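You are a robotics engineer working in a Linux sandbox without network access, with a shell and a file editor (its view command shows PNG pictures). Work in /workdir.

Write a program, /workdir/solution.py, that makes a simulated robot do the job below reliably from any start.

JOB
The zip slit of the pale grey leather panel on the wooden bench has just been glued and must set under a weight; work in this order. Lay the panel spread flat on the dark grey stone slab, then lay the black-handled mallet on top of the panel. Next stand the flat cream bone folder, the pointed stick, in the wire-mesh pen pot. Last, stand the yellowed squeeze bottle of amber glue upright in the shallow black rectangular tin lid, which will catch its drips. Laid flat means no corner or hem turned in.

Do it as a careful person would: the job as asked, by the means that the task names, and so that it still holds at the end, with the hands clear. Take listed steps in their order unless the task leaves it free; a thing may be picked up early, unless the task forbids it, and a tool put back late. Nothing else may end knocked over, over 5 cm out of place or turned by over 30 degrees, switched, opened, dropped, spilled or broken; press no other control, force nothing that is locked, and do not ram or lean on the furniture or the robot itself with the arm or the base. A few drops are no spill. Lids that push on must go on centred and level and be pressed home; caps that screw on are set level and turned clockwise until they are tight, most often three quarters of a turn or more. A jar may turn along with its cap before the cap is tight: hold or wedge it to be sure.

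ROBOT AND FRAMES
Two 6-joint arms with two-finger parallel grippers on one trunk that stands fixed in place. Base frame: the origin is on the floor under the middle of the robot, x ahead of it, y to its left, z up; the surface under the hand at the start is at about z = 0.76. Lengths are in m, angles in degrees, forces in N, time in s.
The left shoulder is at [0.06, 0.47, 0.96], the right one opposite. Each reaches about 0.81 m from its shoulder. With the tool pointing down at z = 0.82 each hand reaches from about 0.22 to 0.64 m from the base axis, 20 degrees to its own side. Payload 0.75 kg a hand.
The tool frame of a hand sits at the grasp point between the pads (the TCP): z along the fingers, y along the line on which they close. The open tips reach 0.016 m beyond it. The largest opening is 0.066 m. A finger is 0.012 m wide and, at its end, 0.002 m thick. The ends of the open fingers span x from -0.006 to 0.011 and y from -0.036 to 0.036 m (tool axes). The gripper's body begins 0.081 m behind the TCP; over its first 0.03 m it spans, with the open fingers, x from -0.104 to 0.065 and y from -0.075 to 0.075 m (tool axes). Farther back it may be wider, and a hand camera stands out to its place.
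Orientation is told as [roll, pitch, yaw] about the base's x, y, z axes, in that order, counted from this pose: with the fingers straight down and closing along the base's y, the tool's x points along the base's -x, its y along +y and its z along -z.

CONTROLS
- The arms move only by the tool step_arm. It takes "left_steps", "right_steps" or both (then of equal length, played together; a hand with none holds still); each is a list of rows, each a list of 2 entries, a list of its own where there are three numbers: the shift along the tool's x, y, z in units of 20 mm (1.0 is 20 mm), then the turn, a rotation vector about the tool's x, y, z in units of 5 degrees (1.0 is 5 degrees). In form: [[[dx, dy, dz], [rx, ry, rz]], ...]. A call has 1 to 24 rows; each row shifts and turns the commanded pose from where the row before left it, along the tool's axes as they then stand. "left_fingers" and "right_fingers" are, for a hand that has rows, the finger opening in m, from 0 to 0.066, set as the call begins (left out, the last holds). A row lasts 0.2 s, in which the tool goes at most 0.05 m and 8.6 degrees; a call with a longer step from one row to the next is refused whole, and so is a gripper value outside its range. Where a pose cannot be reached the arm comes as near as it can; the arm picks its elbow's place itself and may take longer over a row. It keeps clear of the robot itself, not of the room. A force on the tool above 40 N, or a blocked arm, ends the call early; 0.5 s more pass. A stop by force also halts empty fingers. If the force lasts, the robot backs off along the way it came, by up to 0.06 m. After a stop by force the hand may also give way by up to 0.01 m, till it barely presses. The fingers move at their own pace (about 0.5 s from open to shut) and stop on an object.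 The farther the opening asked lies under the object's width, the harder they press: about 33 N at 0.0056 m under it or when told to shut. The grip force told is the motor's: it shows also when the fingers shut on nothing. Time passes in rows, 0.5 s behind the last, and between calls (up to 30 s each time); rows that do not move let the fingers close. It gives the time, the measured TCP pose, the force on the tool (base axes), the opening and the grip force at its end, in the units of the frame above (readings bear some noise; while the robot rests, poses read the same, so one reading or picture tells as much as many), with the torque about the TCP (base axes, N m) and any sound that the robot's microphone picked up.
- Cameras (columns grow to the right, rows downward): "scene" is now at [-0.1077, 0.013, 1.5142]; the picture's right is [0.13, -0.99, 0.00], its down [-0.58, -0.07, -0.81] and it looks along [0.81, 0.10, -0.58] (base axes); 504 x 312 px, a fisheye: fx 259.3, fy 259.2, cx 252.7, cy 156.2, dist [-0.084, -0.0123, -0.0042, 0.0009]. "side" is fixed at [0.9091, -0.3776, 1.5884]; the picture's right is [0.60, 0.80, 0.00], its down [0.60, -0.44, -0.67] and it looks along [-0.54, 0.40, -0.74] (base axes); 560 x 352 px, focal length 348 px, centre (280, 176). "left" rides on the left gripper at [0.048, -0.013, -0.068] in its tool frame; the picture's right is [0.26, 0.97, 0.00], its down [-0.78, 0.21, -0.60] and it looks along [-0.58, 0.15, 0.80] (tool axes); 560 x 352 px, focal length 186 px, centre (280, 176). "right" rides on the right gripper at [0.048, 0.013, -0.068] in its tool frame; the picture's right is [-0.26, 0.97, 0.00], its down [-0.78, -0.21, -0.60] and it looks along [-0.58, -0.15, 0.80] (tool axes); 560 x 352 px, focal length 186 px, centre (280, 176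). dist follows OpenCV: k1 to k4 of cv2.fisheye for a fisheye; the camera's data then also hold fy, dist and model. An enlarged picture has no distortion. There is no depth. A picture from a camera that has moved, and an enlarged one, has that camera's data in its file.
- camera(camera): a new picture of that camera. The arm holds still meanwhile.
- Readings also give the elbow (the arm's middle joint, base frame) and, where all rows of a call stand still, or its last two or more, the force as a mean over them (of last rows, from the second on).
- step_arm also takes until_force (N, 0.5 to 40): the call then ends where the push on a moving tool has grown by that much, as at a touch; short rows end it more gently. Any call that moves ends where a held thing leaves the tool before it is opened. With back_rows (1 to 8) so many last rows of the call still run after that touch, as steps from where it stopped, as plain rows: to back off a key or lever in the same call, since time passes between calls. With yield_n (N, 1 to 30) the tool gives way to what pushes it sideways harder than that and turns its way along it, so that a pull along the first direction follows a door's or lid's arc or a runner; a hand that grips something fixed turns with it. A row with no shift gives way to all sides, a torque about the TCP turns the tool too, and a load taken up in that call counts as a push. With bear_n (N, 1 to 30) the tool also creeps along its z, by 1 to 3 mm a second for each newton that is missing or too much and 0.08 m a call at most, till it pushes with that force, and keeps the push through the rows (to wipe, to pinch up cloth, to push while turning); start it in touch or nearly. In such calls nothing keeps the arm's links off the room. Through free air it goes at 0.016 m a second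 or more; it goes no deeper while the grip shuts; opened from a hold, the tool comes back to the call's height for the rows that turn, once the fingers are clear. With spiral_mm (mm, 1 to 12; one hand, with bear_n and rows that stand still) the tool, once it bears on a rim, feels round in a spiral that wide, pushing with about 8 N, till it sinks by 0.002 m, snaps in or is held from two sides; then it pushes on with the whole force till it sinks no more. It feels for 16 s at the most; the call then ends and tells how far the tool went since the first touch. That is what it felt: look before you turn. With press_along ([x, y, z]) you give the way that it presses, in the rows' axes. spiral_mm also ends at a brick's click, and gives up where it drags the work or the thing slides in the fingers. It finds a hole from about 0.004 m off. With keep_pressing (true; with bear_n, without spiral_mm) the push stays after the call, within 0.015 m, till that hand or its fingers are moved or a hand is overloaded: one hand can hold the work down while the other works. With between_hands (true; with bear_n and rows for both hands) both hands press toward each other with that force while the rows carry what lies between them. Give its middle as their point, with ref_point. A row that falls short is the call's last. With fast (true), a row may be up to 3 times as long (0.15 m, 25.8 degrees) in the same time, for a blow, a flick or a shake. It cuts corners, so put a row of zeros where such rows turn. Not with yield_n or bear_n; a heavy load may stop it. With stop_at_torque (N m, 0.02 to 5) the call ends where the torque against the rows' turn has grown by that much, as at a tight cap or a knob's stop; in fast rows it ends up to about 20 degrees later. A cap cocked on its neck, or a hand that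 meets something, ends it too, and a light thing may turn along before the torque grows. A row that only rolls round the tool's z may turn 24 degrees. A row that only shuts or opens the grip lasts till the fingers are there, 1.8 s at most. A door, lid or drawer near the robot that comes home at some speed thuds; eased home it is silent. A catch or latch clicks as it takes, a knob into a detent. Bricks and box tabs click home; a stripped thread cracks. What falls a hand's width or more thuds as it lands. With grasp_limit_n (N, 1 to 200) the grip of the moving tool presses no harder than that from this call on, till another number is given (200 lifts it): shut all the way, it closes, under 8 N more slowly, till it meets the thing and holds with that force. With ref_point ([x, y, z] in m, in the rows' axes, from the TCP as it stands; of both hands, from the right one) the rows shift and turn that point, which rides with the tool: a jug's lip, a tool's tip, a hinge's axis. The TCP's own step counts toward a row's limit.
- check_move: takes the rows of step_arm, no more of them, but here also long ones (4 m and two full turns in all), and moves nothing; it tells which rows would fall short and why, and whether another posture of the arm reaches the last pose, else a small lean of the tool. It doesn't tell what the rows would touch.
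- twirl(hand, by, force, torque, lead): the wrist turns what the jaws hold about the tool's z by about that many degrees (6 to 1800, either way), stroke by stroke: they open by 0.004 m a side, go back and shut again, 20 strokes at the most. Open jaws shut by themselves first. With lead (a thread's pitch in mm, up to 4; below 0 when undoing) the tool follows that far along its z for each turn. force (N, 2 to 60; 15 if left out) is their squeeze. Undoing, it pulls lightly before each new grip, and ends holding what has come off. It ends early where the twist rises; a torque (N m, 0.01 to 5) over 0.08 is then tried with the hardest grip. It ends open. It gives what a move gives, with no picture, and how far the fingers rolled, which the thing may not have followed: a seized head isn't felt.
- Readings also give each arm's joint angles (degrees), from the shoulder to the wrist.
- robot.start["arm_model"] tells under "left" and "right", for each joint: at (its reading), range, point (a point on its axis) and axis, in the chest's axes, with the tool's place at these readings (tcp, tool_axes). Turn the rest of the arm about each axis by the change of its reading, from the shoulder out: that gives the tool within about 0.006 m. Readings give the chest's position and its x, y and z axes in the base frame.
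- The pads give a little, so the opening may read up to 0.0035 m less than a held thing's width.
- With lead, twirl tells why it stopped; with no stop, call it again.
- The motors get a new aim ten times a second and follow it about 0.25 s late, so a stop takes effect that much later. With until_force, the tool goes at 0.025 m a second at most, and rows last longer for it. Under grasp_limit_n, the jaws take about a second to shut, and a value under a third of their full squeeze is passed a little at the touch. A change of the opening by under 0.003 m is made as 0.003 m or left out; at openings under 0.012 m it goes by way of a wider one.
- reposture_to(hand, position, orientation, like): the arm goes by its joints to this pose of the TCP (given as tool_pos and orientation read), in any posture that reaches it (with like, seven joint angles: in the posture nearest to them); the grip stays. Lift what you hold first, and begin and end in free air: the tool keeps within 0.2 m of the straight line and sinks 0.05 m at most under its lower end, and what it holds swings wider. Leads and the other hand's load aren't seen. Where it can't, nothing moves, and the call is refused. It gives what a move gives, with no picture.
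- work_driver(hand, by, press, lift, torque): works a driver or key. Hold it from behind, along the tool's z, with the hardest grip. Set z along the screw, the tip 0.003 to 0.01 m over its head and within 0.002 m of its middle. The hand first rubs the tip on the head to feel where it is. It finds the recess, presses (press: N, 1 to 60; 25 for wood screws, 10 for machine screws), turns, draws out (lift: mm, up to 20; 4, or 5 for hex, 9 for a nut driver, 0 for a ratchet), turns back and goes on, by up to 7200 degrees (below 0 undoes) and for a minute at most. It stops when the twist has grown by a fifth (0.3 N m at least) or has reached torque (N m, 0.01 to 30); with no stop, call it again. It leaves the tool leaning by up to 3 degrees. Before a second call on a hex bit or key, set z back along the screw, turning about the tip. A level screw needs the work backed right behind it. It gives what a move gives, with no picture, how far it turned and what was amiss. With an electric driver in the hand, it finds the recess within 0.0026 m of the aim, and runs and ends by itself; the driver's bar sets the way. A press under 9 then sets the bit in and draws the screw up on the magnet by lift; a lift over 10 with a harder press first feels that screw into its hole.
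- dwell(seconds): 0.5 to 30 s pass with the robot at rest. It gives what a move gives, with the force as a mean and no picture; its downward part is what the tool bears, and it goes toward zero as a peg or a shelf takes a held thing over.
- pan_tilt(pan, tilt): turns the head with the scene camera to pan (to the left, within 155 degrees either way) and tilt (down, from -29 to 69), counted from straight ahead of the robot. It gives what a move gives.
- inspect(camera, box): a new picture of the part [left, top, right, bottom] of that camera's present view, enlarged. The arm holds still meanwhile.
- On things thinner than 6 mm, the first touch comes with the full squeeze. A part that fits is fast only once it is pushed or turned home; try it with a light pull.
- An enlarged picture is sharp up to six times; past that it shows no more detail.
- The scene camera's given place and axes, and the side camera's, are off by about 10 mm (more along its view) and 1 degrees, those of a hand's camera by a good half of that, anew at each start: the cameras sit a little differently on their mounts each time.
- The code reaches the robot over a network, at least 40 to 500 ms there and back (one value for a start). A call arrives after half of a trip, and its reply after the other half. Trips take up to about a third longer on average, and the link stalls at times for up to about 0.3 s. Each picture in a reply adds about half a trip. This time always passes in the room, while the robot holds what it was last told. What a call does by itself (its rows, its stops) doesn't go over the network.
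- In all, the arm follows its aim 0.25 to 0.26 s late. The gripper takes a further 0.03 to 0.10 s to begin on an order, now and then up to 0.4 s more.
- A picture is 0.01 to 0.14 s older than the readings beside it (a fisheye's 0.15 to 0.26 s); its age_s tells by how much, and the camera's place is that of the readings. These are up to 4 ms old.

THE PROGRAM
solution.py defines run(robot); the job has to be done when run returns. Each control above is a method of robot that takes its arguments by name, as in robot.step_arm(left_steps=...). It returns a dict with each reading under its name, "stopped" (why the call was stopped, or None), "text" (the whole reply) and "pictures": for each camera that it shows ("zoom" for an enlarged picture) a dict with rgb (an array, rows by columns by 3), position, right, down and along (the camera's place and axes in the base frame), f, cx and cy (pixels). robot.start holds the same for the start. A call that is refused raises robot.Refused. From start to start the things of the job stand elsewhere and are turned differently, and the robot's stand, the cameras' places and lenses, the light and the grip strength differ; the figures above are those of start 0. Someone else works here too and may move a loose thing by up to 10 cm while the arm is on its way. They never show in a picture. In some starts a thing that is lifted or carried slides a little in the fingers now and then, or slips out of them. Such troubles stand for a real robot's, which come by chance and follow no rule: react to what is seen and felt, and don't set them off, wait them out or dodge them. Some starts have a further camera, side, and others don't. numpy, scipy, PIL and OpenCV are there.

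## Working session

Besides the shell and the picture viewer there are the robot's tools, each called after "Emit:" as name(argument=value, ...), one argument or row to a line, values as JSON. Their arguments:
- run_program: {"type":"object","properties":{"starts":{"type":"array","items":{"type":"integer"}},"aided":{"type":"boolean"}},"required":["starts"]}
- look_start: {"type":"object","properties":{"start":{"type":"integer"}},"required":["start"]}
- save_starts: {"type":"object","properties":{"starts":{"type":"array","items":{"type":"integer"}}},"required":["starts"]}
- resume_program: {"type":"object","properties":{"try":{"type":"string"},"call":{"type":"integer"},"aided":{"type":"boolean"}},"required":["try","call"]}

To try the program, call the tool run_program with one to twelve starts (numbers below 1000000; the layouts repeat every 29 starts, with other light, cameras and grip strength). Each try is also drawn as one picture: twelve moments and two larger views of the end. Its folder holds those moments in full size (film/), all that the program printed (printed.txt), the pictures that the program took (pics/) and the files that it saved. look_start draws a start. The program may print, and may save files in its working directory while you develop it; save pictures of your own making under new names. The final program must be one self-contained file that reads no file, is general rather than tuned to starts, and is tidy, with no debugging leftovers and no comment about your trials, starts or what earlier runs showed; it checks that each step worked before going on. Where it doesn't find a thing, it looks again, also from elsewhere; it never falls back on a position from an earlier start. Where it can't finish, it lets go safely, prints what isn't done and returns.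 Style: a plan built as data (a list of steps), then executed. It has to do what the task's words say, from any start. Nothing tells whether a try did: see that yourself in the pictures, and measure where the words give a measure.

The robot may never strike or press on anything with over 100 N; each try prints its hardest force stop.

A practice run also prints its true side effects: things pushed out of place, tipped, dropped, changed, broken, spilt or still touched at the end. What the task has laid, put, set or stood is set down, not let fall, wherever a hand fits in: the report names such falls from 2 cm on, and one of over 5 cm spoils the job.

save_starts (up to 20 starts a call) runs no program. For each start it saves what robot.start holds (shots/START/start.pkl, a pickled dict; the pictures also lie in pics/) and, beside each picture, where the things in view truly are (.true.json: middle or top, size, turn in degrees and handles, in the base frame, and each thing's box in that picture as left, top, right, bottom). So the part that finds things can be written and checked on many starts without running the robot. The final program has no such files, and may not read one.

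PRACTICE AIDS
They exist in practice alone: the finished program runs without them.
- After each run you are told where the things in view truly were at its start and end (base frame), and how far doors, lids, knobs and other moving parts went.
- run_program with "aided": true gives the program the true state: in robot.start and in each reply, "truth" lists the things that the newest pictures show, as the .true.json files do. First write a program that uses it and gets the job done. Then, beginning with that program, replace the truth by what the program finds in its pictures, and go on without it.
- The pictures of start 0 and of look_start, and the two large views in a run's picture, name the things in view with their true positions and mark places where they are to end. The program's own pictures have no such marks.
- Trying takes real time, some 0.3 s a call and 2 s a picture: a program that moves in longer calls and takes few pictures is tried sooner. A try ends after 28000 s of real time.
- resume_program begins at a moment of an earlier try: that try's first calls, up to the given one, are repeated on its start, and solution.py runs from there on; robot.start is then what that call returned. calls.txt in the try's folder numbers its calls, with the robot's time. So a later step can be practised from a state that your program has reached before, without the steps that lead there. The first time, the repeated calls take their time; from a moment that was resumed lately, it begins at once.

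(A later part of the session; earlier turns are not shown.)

View /workdir/dev/v.png

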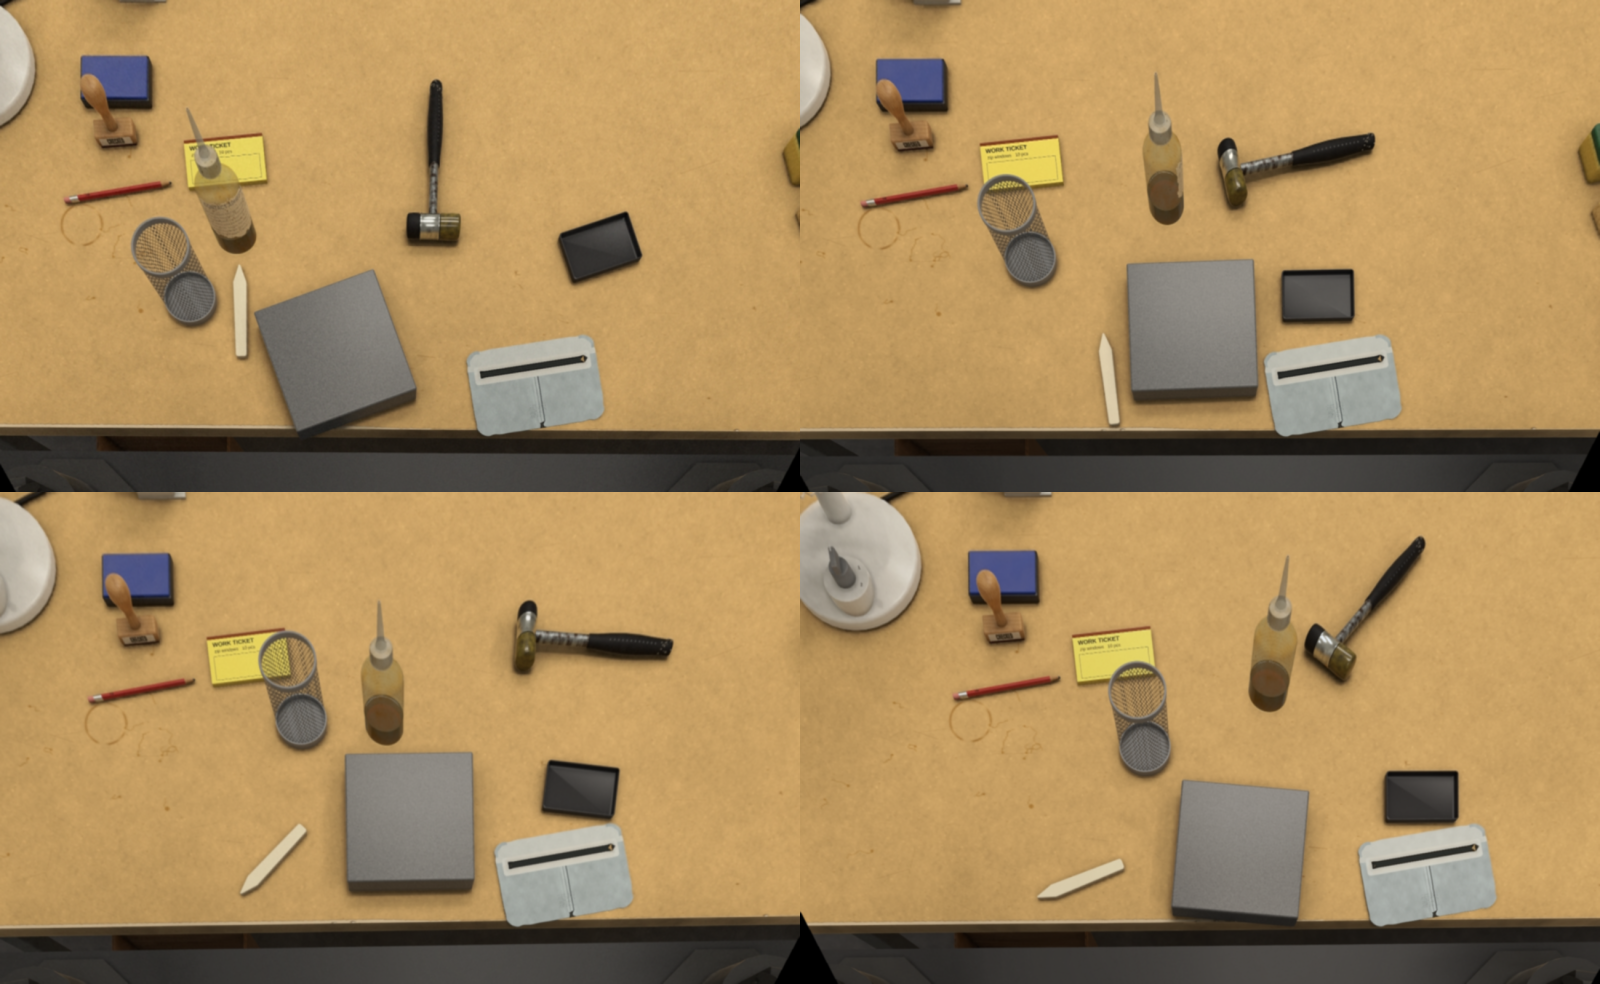

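```bash
cd /workdir && ls && ls dev runs src && cat src/10_core.py src/20_arm.py
```

```text
dev
pics
runs
shots
solution.py
src
start0
dev:
cal
col.py
common.py
devlib.py
exp1.py
exp2.py
exp3.py
exp4.py
exp5.py
exp6.py
exp7.py
exp8.py
exp9.py
fit1.py
fit2.py
ids.json
lib0.py
m_a.png
m_b.png
m_c.png
ms.py
reg.py
reg2.py
v.png

runs:
003_start3
004_start11
005_start11
005_start3
005_start9
006_start11
007_start11
008_start17
009_start11
009_start14
009_start25
009_start4
010_start11
010_start14
010_start25
010_start4
011_start11
011_start14
011_start25

src:
10_core.py
20_arm.py
30_cam.py
import cv2
import numpy as np
from scipy.optimize import least_squares
from scipy.spatial.transform import Rotation

BENCH_Z = 0.76
UP = np.array([0.0, 0.0, 1.0])
FINGERS_DOWN = np.diag([-1.0, 1.0, -1.0])
FULL_OPEN = 0.066
TIP_REACH = 0.016
STILL = [[0.0, 0.0, 0.0], [0.0, 0.0, 0.0]]


class Failed(Exception):
    """A step did not work."""


# ---------------------------------------------------------------- geometry

def vec(*values):
    return np.array(values, float)


def unit(v):
    return v / np.linalg.norm(v)


def heading(degrees):
    return vec(np.cos(np.radians(degrees)), np.sin(np.radians(degrees)), 0)


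def bearing(v):
    return float(np.degrees(np.arctan2(v[1], v[0])))


def wrap(degrees, period=360):
    return (degrees + period / 2) % period - period / 2


def rot_x(degrees):
    c, s, _ = heading(degrees)
    return np.array([[1, 0, 0], [0, c, -s], [0, s, c]])


def rot_y(degrees):
    c, s, _ = heading(degrees)
    return np.array([[c, 0, s], [0, 1, 0], [-s, 0, c]])


def rot_z(degrees):
    c, s, _ = heading(degrees)
    return np.array([[c, -s, 0], [s, c, 0], [0, 0, 1]])


def rot_about(turn):
    return Rotation.from_rotvec(turn, degrees=True).as_matrix()


def turn_of(matrix):
    return Rotation.from_matrix(matrix).as_rotvec(degrees=True)


class Pose:
    """A place p and axes R (as columns)."""

    def __init__(self, p, R=None):
        self.p = np.array(p, float)
        self.R = np.eye(3) if R is None else R

    def __mul__(self, other):
        return Pose(self.p + self.R @ other.p, self.R @ other.R)

    def inverse(self):
        return Pose(-self.R.T @ self.p, self.R.T)

    def apply(self, points):
        return np.asarray(points, float) @ self.R.T + self.p

    def shifted(self, shift):
        return Pose(self.p + shift, self.R)

    def at_height(self, z):
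        return Pose([self.p[0], self.p[1], z], self.R)

    def toward(self, other, share):
        turn = turn_of(self.R.T @ other.R)
        return Pose(self.p + share * (other.p - self.p), self.R @ rot_about(share * turn))

    def gap(self, other):
        """Distance (m) and angle (degrees) to another pose."""
        return np.linalg.norm(other.p - self.p), np.linalg.norm(turn_of(self.R.T @ other.R))


# ---------------------------------------------------------------- arms

class Linkage:
    """Closed-form kinematics of one arm: waist, shoulder, elbow and a three-joint wrist."""

    MOVING = [0, 1, 3, 4, 5, 6]

    def __init__(self, model, chest):
        points = np.array(model["point"]) + chest
        mirror = np.sign(model["axis"][0][2])
        self.signs = vec(mirror, 1, 1, mirror, 1, mirror)
        self.limits = np.array(model["range"])[self.MOVING]
        self.shoulder = points[1]
        upper = points[3] - points[1]
        self.upper = np.linalg.norm(upper)
        self.fore = np.linalg.norm(points[5] - points[3])
        self.hand = np.linalg.norm(np.array(model["tcp"]) + chest - points[5])
        outward = upper @ heading(mirror * model["at"][0])
        self.crook = np.degrees(np.arctan2(outward, upper[2])) - model["at"][1]

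    def forward(self, q):
        waist = rot_z(q[0])
        fore = waist @ rot_y(q[1] + q[2])
        R = fore @ rot_z(q[3]) @ rot_y(q[4]) @ rot_z(q[5])
        elbow = self.shoulder + self.upper * (waist @ rot_y(q[1] + self.crook))[:, 2]
        return Pose(elbow + self.fore * fore[:, 2] + self.hand * R[:, 2], R)

    def inverse(self, pose):
        """Joint angles with the elbow up, or None beyond the arm's length."""
        wrist = pose.p - self.hand * pose.R[:, 2] - self.shoulder
        cosine = (wrist @ wrist - self.upper ** 2 - self.fore ** 2) / (2 * self.upper * self.fore)
        if abs(cosine) > 1:
            return None
        bend = np.arccos(cosine)
        lean = np.arctan2(np.hypot(wrist[0], wrist[1]), wrist[2])
        lean -= np.arctan2(self.fore * np.sin(bend), self.upper + self.fore * cosine)
        waist = bearing(wrist)
        M = (rot_z(waist) @ rot_y(np.degrees(lean + bend))).T @ pose.R
        return vec(waist, np.degrees(lean) - self.crook, np.degrees(bend) + self.crook,
                   bearing(M[:, 2]), np.degrees(np.arccos(np.clip(M[2, 2], -1, 1))),
                   bearing([-M[2, 0], M[2, 1]]))


class Arm:
    """One arm, commanded in true poses: its joint offsets are taken out of the readings."""

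    def __init__(self, robot, side):
        self.robot, self.side = robot, side
        self.sign = 1 if side == "left" else -1
        self.linkage = Linkage(robot.start["arm_model"][side], robot.start["chest position"])
        self.offsets = np.zeros(6)
        self.mount_error = np.zeros(6)
        self.note(robot.start)

    def note(self, reply):
        def reading(name):
            return reply[f"{self.side}_{name}"]

        angles = Rotation.from_euler("xyz", reading("orientation"), degrees=True)
        self.read = Pose(reading("tool_pos"), angles.as_matrix() @ FINGERS_DOWN)
        self.read_joints = self.linkage.inverse(self.read)
        if self.read_joints is None:
            told = np.array(reading("joint angles"))
            self.read_joints = told[Linkage.MOVING] * self.linkage.signs
        self.opening = reading("gripper_width")
        self.squeeze = reading("grip_force")
        self.force = np.array(reading("ft_force"))
        self.reply = reply

    @property
    def pose(self):
        return self.linkage.forward(self.read_joints + self.offsets)

    def joints_for(self, pose):
        """Joint readings that give this pose, or None if it is out of range."""
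        q = self.linkage.inverse(pose)
        if q is None:
            return None
        q = q - self.offsets
        low, high = self.linkage.limits.T
        return q if np.all((q > low + 2) & (q < high - 2)) and q[2] > 20 and q[4] > 8 else None

    def line(self, start, goal, step=0.04, turn=7.0):
        """Poses along the straight way from start to goal, or None if the arm can't follow."""
        short = turn_of(start.R.T @ goal.R)
        angle = np.linalg.norm(short)
        ways = [short] if angle < 30 else [short, short * (angle - 360) / angle]
        for way in ways:
            count = int(np.ceil(max(start.gap(goal)[0] / step, np.linalg.norm(way) / turn, 1)))
            poses = [Pose(start.p + s * (goal.p - start.p), start.R @ rot_about(s * way))
                     for s in np.linspace(0, 1, count + 1)[1:]]
            joints = [self.joints_for(pose) for pose in poses]
            if all(q is not None for q in joints) and np.all(abs(np.diff(joints, axis=0)) < 45):
                return poses
        return None

    def rows_through(self, poses):
        rows, last = [], self.read
        for pose in poses:
            aim = self.linkage.forward(self.linkage.inverse(pose) - self.offsets)
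            change = last.inverse() * aim
            rows.append([(change.p / 0.02).tolist(), (turn_of(change.R) / 5).tolist()])
            last = aim
        return rows

    def play(self, rows, opening=None, **options):
        """Runs the rows; gives the reason if they were stopped."""
        if opening is not None:
            options[f"{self.side}_fingers"] = opening
        for first in range(0, len(rows), 24):
            options[f"{self.side}_steps"] = rows[first:first + 24]
            reply = self.robot.step_arm(**options)
            self.note(reply)
            if reply["stopped"]:
                return reply["stopped"]
        return None

    def move(self, goal, step=0.04, turn=7.0, **options):
        poses = self.line(self.pose, goal, step, turn)
        if poses is None:
            raise Failed(f"the {self.side} hand cannot reach {goal.p.round(3)}")
        return self.play(self.rows_through(poses), **options)

    def settle(self, goal, within=0.0015):
        """Works off the error that the joints' friction leaves."""
        for _ in range(4):
            distance, angle = self.pose.gap(goal)
            if distance < within and angle < 0.8:
                break
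            self.move(goal)

    def fingers(self, opening, **options):
        return self.play([STILL] * 4, opening, **options)


def move_both(arms, goals):
    lines = [arm.line(arm.pose, goal) for arm, goal in zip(arms, goals)]
    rows = [arm.rows_through(line) for arm, line in zip(arms, lines)]
    count = max(map(len, rows))
    rows = [r + [STILL] * (count - len(r)) for r in rows]
    for first in range(0, count, 24):
        reply = arms[0].robot.step_arm(
            **{f"{arm.side}_steps": r[first:first + 24] for arm, r in zip(arms, rows)})
        for arm in arms:
            arm.note(reply)
```

```bash
cd /workdir && cat src/30_cam.py && cat dev/devlib.py dev/common.py dev/ms.py dev/col.py
```

```text
# ---------------------------------------------------------------- cameras

class View:
    """A picture with the pose of its pinhole camera."""

    def __init__(self, picture):
        self.rgb = picture["rgb"]
        self.told = Pose(picture["position"], Rotation.from_matrix(np.column_stack(
            [picture["right"], picture["down"], picture["along"]])).as_matrix())
        self.pose = self.told
        f = picture["f"]
        self.K = np.array([[f, 0, picture["cx"]], [0, f, picture["cy"]], [0, 0, 1]])

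    def project(self, points):
        local = (np.asarray(points) - self.pose.p) @ self.pose.R
        return local[..., :2] / np.maximum(local[..., 2:], 1e-3) * self.K[0, 0] + self.K[:2, 2]

    def rays(self, pixels):
        """Directions of these pixels in the camera's own axes."""
        flat = (np.asarray(pixels, float) - self.K[:2, 2]) / self.K[0, 0]
        return np.concatenate([flat, np.ones_like(flat[..., :1])], axis=-1)

    def on_plane(self, pixels, z):
        return hit_plane(self.pose, self.rays(pixels), z)


def hit_plane(camera, rays, z):
    ways = rays @ camera.R.T
    return camera.p + ways * (z - camera.p[2]) / ways[..., 2:]


def nudged(pose, error):
    """The pose shifted by error[:3] (mm) and turned by error[3:] (degrees) in its own axes."""
    return pose * Pose(error[:3] / 1000, rot_about(error[3:]))


class Grid:
    """The raster of a top view of the bench, 1 mm a cell; rows run along x, columns along y."""

    ORIGIN = vec(0.15, -0.65)
    CELL = 0.001
    SHAPE = (800, 1300)

    @classmethod
    def places(cls, cells, z=BENCH_Z):
        xy = np.asarray(cells, float)[..., ::-1] * cls.CELL + cls.ORIGIN
        return np.concatenate([xy, np.full_like(xy[..., :1], z)], axis=-1)

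    @classmethod
    def cells(cls, places):
        return ((np.asarray(places)[..., :2] - cls.ORIGIN) / cls.CELL)[..., ::-1]

    @classmethod
    def warp(cls, view, image, z=BENCH_Z):
        corner = vec(*cls.ORIGIN, z) - view.pose.p
        to_picture = view.K @ view.pose.R.T @ np.column_stack(
            [[0, cls.CELL, 0], [cls.CELL, 0, 0], corner])
        return cv2.warpPerspective(image, to_picture, cls.SHAPE[::-1],
                                   flags=cv2.INTER_LINEAR | cv2.WARP_INVERSE_MAP)

    @classmethod
    def mosaic(cls, views):
        total = np.zeros(cls.SHAPE + (3,), np.float32)
        weights = np.full(cls.SHAPE + (1,), 1e-6, np.float32)
        for view in views:
            ramps = [np.minimum(np.arange(n), np.arange(n)[::-1]) for n in view.rgb.shape[:2]]
            weight = cls.warp(view, np.minimum.outer(*ramps).astype(np.float32))[..., None]
            total += weight * cls.warp(view, view.rgb)
            weights += weight
        return total / weights


class Eyes:
    """Takes pictures and gives them their cameras' true poses."""

    def __init__(self, robot):
        self.robot = robot
        self.head_error = np.zeros(6)
        self.turn_head(0, 50)

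    def turn_head(self, pan, tilt):
        self.robot.pan_tilt(pan=pan, tilt=tilt)
        self.robot.dwell(seconds=0.5)
        self.fisheye = self.robot.camera(camera="scene")["pictures"]["scene"]

    def head(self, place, radius):
        """An enlarged picture from the head of what lies within radius of a place."""
        lens = self.fisheye
        x, y, z = View(lens).pose.inverse().apply(place)
        angle = np.arctan2(np.hypot(x, y), z)
        bent = angle * np.polyval([*lens["dist"][::-1], 1], angle ** 2)
        middle = vec(lens["cx"], lens["cy"]) + lens["f"] * bent * unit(vec(x, y) + 1e-9)
        half = max(lens["f"] * radius / np.linalg.norm([x, y, z]), 36)
        middle = np.clip(middle, half, vec(*lens["rgb"].shape[1::-1]) - half)
        box = [int(round(v)) for v in (*(middle - half), *(middle + half))]
        view = View(self.robot.inspect(camera="scene", box=box)["pictures"]["zoom"])
        view.pose = nudged(view.told, self.head_error)
        return view

    def survey(self):
        """Enlarged pictures that together cover the part of the bench within reach."""
        spots = [(0.32, y) for y in (-0.42, -0.14, 0.14, 0.42)]
        spots += [(0.64, y) for y in (-0.46, -0.15, 0.15, 0.46)]
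        return [self.head(vec(x, y, BENCH_Z), 0.18) for x, y in spots]

    def hand(self, arm):
        view = View(self.robot.camera(camera=arm.side)["pictures"][arm.side])
        view.mount, view.joints = arm.read.inverse() * view.told, arm.read_joints
        view.pose = arm.pose * nudged(view.mount, arm.mount_error)
        return view


# ---------------------------------------------------------------- self-calibration

def bare_wood(rgb):
    logs = np.log(cv2.GaussianBlur(rgb.astype(np.float32), (0, 0), 1.0) + 8)
    red, green, blue = np.moveaxis(logs, 2, 0)
    warm, tint = red - blue, green - (red + blue) / 2
    likely = (warm > 0.25) & (red > 4.3)
    if not likely.any():
        return likely
    warm0, tint0, red0 = (np.median(v[likely]) for v in (warm, tint, red))
    return (abs(warm - warm0) < 0.3 * warm0) & (abs(tint - tint0) < 0.07) & (red > red0 - 0.6)


def wood_grain(top_view):
    """The fine pattern of the bare bench in a top view, and where it is seen."""
    seen = cv2.erode(bare_wood(top_view).astype(np.float32), np.ones((7, 7), np.uint8))
    grey = np.log(top_view.astype(np.float32).mean(axis=2) + 10) * seen

    def smooth(sigma):
        weight = np.maximum(cv2.GaussianBlur(seen, (0, 0), sigma), 1e-3)
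        return cv2.GaussianBlur(grey, (0, 0), sigma) / weight

    grain = (smooth(1.3) - smooth(4)) * seen
    scale = 1.3 * abs(grain).sum() / (seen.sum() + 1) + 1e-9
    return np.clip(grain / scale, -2.5, 2.5).astype(np.float32), seen


def match_grain(view, reference):
    """Pixels of a hand's picture and the cells of the head's top view with the same grain."""
    half = 20
    for search, slack in ((70, 3.0), (10, 1.5)):
        grain, seen = wood_grain(Grid.warp(view, view.rgb))
        below = Grid.cells(view.pose.p)
        reach = 1.5 * (view.pose.p[2] - BENCH_Z) / Grid.CELL
        pairs = []
        for row in range(half, Grid.SHAPE[0] - half, 30):
            for col in range(half, Grid.SHAPE[1] - half, 30):
                window = np.s_[row - half:row + half + 1, col - half:col + half + 1]
                if np.hypot(*(below - (col, row))) > reach or seen[window].mean() < 0.7:
                    continue
                top, left = max(row - half - search, 0), max(col - half - search, 0)
                around = reference[top:row + half + search + 1, left:col + half + search + 1]
                score = cv2.matchTemplate(around, grain[window], cv2.TM_CCORR)
                _, peak, _, (x, y) = cv2.minMaxLoc(score)
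                inside = 0 < x < score.shape[1] - 1 and 0 < y < score.shape[0] - 1
                if inside and peak > 0.2 * np.sum(grain[window] ** 2):
                    pairs.append((col, row, left + half + x + peak_shift(*score[y, x - 1:x + 2]),
                                  top + half + y + peak_shift(*score[y - 1:y + 2, x])))
        if len(pairs) < 15:
            return None
        own, found = np.hsplit(np.array(pairs, float), 2)
        agree = cv2.findHomography(own, found, cv2.RANSAC, slack, maxIters=5000)[1].ravel() > 0
        if agree.sum() < 15:
            return None
        pixels, places = view.project(Grid.places(own[agree])), Grid.places(found[agree])
        rays = view.rays(pixels)
        fit = least_squares(
            lambda e: 1000 * (hit_plane(nudged(view.pose, e), rays, BENCH_Z) - places).ravel(),
            np.zeros(6), loss="soft_l1")
        view.pose = nudged(view.pose, fit.x)
    return rays, places


def peak_shift(before, at, after):
    return 0.5 * (before - after) / np.minimum(before + after - 2 * at, -1e-9)


def rest_pose(arm):
    return Pose([0.25, 0.5 * arm.sign, 1.05], FINGERS_DOWN)


# x, y (to the hand's own side), yaw, pitch and roll of the poses from which the hands look
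CALIBRATION_POSES = [(0.40, 0.33, 0, 15, -30), (0.30, 0.18, 0, -30, 0), (0.50, 0.18, 45, 15, -30),
                     (0.48, 0.21, -120, 15, -15), (0.45, 0.30, -120, -30, 15)]


def calibrate(arms, eyes):
    """Finds joint offsets and camera errors that make all cameras agree on the bench's grain."""
    move_both(arms, [rest_pose(arm) for arm in arms])
    views = eyes.survey()
    head = views[0]
    reference, _ = wood_grain(Grid.mosaic(views))
    sightings = []
    for x, y, yaw, pitch, roll in CALIBRATION_POSES:
        move_both(arms, [Pose([x, y * arm.sign, 1.0], rot_y(pitch) @ rot_x(roll * arm.sign)
                              @ rot_z(yaw * arm.sign) @ FINGERS_DOWN) for arm in arms])
        move_both(arms, [arm.pose for arm in arms])
        for index, arm in enumerate(arms):
            view = eyes.hand(arm)
            match = match_grain(view, reference)
            if match:
                sightings.append((index, view, match[0], head.pose.inverse().apply(match[1])))
    move_both(arms, [rest_pose(arm) for arm in arms])

    spread = vec(10, 10, 15, 1, 1, 1, *[2, 1, 1, 4, 1.5, 4, 5, 5, 5, 0.6, 0.6, 0.6] * 2)

    def misfit(errors):
        head_error, *others = errors.reshape(5, 6)
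        parts = [errors / spread]
        for index, view, rays, head_rays in sightings:
            tool = arms[index].linkage.forward(view.joints + others[2 * index])
            camera = tool * nudged(view.mount, others[2 * index + 1])
            apart = (hit_plane(camera, rays, BENCH_Z)
                     - hit_plane(nudged(head.told, head_error), head_rays, BENCH_Z))
            parts.append(1000 * apart[:, :2].ravel())
        return np.concatenate(parts)

    fit = least_squares(misfit, np.zeros(30), x_scale=spread)
    fit = least_squares(misfit, fit.x, x_scale=spread, loss="soft_l1")
    eyes.head_error, *others = fit.x.reshape(5, 6)
    for index, arm in enumerate(arms):
        arm.offsets, arm.mount_error = others[2 * index:2 * index + 2]
    print("calibration", [len(s[2]) for s in sightings], np.sqrt(np.mean(fit.fun ** 2)), fit.x.round(2).tolist())  # DEV
    return fit.x

import pickle, time, os
np.set_printoptions(precision=4,suppress=True,linewidth=200)
N=[0]
def things(r): return {t['name']:t for t in r['truth'] if 'centre' in t}
def snap(robot,P,name,half=50,c=None):
    c=c or SIDE[0]; u,v=View(c).project(np.array(P,float)); H,W=c['rgb'].shape[:2]
    u=np.clip(u,half,W-half); v=np.clip(v,half*.63,H-half*.63)
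    r=robot.inspect(camera='side',box=[int(u-half),int(v-half*.62),int(u+half),int(v+half*.62)])
    save(r['pictures']['zoom']['rgb'],name); return r
def save(rgb,name):
    N[0]+=1; cv2.imwrite('s%02d_%s.png'%(N[0],name),np.ascontiguousarray(rgb[:,:,::-1]))
SIDE=[None]
def show(a,t=''):
    P=a.pose; print(t,a.side[0],a.reply['time'],P.p,Rotation.from_matrix(P.R@FINGERS_DOWN).as_euler('xyz',degrees=True).round(1),'F',a.force,'w',a.opening,a.squeeze,(a.reply['stopped'] or '')[:90],[l for l in a.reply['text'].split('\n') if not l.startswith(('left','right','chest','head','time','stopped'))])
def setup(robot,key):
    arms=[Arm(robot,'left'),Arm(robot,'right')]; eyes=Eyes(robot); SIDE[0]=robot.start['pictures'].get('side')
    f='/workdir/dev/cal/%s.npy'%('_'.join(map(str,robot.start['left_tool_pos'])))
    if os.path.exists(f):
        x=np.load(f).reshape(5,6); eyes.head_error=x[0]
        for i,a in enumerate(arms): a.offsets,a.mount_error=x[1+2*i:3+2*i]
        move_both(arms,[rest_pose(a) for a in arms])
    else:
        t=time.time(); x=calibrate(arms,eyes); print('wall',time.time()-t); np.save(os.path.basename(f),x)
    return arms,eyes
def panel(r):
    P=things(r).get('bag panel in work')
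    if P is None: return None
    o=np.array(P['own_corners']); return np.array(P['centre']),bearing(o[2]+o[3]-o[0]-o[1]),P['top_z'],P['lies_open'],o[:,2]
import json
def sid(robot): return json.load(open('/workdir/dev/ids.json')).get('_'.join(map(str,robot.start['left_tool_pos'])))
def down(a,g,w,z0=0.76):
    a.move(g.at_height(z0+0.085),opening=w); a.move(g.at_height(z0+0.05)); a.move(g.at_height(z0+0.03),step=0.015)
    a.move(g.at_height(z0+0.019),step=0.004)
def press(a,F,level=True,log=False):
    out=[]
    for i in range(10):
        tilt=np.degrees(a.pose.R[2,1]) if level else 0; out.append('%.2f/%.0f/%.4f'%(tilt,a.force[2],a.pose.p[2]))
        if abs(tilt)<0.12 and a.force[2]>F-2: break
        d=np.clip((F-a.force[2])/2500,-0.003,0.005)
        a.play([[[0,0,d/0.02],[1.3*tilt/5,0,0]]])
    if log: print('press',out)
import json,glob,pickle,numpy as np,cv2
def truth(s):
    out={}
    for f in glob.glob(f'/workdir/shots/{s}/pics/*.true.json'):
        for t in json.load(open(f))['things']:
            k=t['name']+('/top' if 'top' in t else '')
            out[k]=t
    return out
def start(s): return pickle.load(open(f'/workdir/shots/{s}/start.pkl','rb'))
def montage(ims,cols,out,w=None,labels=None):
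    ims=[cv2.imread(i) if isinstance(i,str) else i for i in ims]
    if w: ims=[cv2.resize(i,(w,int(i.shape[0]*w/i.shape[1])),interpolation=cv2.INTER_AREA) for i in ims]
    H=max(i.shape[0] for i in ims);W=max(i.shape[1] for i in ims)
    n=(len(ims)+cols-1)//cols
    M=np.zeros((n*H,cols*W,3),np.uint8)
    for k,i in enumerate(ims):
        if i.ndim==2: i=cv2.cvtColor(i,cv2.COLOR_GRAY2BGR)
        M[k//cols*H:k//cols*H+i.shape[0],k%cols*W:k%cols*W+i.shape[1]]=i
        if labels: cv2.putText(M,str(labels[k]),(k%cols*W+3,k//cols*H+14),0,0.5,(0,255,0),1)
    cv2.imwrite(out,M)
import sys,glob,os; sys.path.insert(0,'/workdir/dev')
from common import *
pat=sys.argv[1]; cols=int(sys.argv[2]) if len(sys.argv)>2 else 3; w=int(sys.argv[3]) if len(sys.argv)>3 else 400
fs=[f for p in pat.split(',') for f in sorted(glob.glob(p))]
montage(fs,cols,'/workdir/dev/v.png',w,[f.split('/')[1][:14]+' '+os.path.basename(f)[:-4] for f in fs]); print(len(fs))
for f in ('10_core','20_arm','30_cam'): exec(open(f'/workdir/src/{f}.py').read())
import sys; sys.path.insert(0,'/workdir/dev')
from common import *
np.set_printoptions(precision=2,suppress=True,linewidth=220)
def load(f):
    p=json.load(open(f[:-4]+'.json')); p['rgb']=cv2.imread(f)[:,:,::-1].copy(); return View(p)
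rows={}; ims=[]
for run in ['006_start11','008_start17','009_start14','009_start25','009_start4']:
    s=int(run.split('start')[1]); x=np.load(glob.glob(f'runs/{run}/*.npy')[0]); T=truth(s)
    vs=[load(f) for f in sorted(glob.glob(f'runs/{run}/pics/*zoom.png'))[:8]]
    for v in vs: v.pose=nudged(v.told,x[:6])
    print(run,[np.median(v.rgb[bare_wood(v.rgb)],axis=0).astype(int).tolist() for v in vs],vs[0].K[0,0],vs[5].K[0,0])
    M=Grid.mosaic(vs); l=np.log(cv2.GaussianBlur(M,(0,0),1)+8); l-=np.median(l[bare_wood(M)],axis=0)
    F=np.dstack([l.mean(2),l[...,0]-l[...,2],l[...,1]-(l[...,0]+l[...,2])/2]); eye=vs[0].pose.p
    ims.append(np.clip(np.exp(l)*[208,168,108]-8,0,255).astype(np.uint8)[::-1,::-1,::-1])
    def at(n,t,loc,face=False):
        c=np.array(T[t]['centre']); yaw=bearing(c-eye) if face else T[t].get('yaw',9)
        P=vec(c[0],c[1],0.76)+rot_z(yaw)@vec(*loc); P=eye+(P-eye)*(0.76-eye[2])/(P[2]-eye[2]); q=Grid.cells(P).round().astype(int)
        rows.setdefault(n,[]).append(F[q[1]-1:q[1]+2,q[0]-1:q[0]+2].mean((0,1)))
    at('panel','bag panel in work',(-.03,.05,0));at('strip','bag panel in work',(.048,0,0));at('slit','bag panel in work',(.025,0,0))
    at('slab1','granite slab',(.07,.07,.03));at('slab2','granite slab',(-.07,-.07,.03));at('lid','lift-off lid of the ink pad',(.02,0,0));at('lid2','lift-off lid of the ink pad',(-.03,0.01,0))
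    at('handle','two-faced mallet',(0,-.05,.012));at('shaft','two-faced mallet',(0,.05,.015));at('olive','two-faced mallet',(-.032,.109,.016));at('black','two-faced mallet',(.035,.109,.016))
    at('folder','blunt bone folder',(0,0,.006));at('potbot','pen pot',(0,0,.004),1);at('potmid','pen pot',(0,0,.098),1)
    B='used glue bottle';at('amber',B,(-.03,0,.012),1);at('label',B,(-.03,0,.055),1);at('shoulder',B,(-.025,0,.098),1);at('cap',B,(-.01,0,.12),1);at('capside',B,(-.015,0,.11),1);at('nozzle',B,(0,0,.145),1)
for n,r in rows.items(): print('%-9s'%n,*r)
montage(ims[1:],2,'dev/v.png',800)
```

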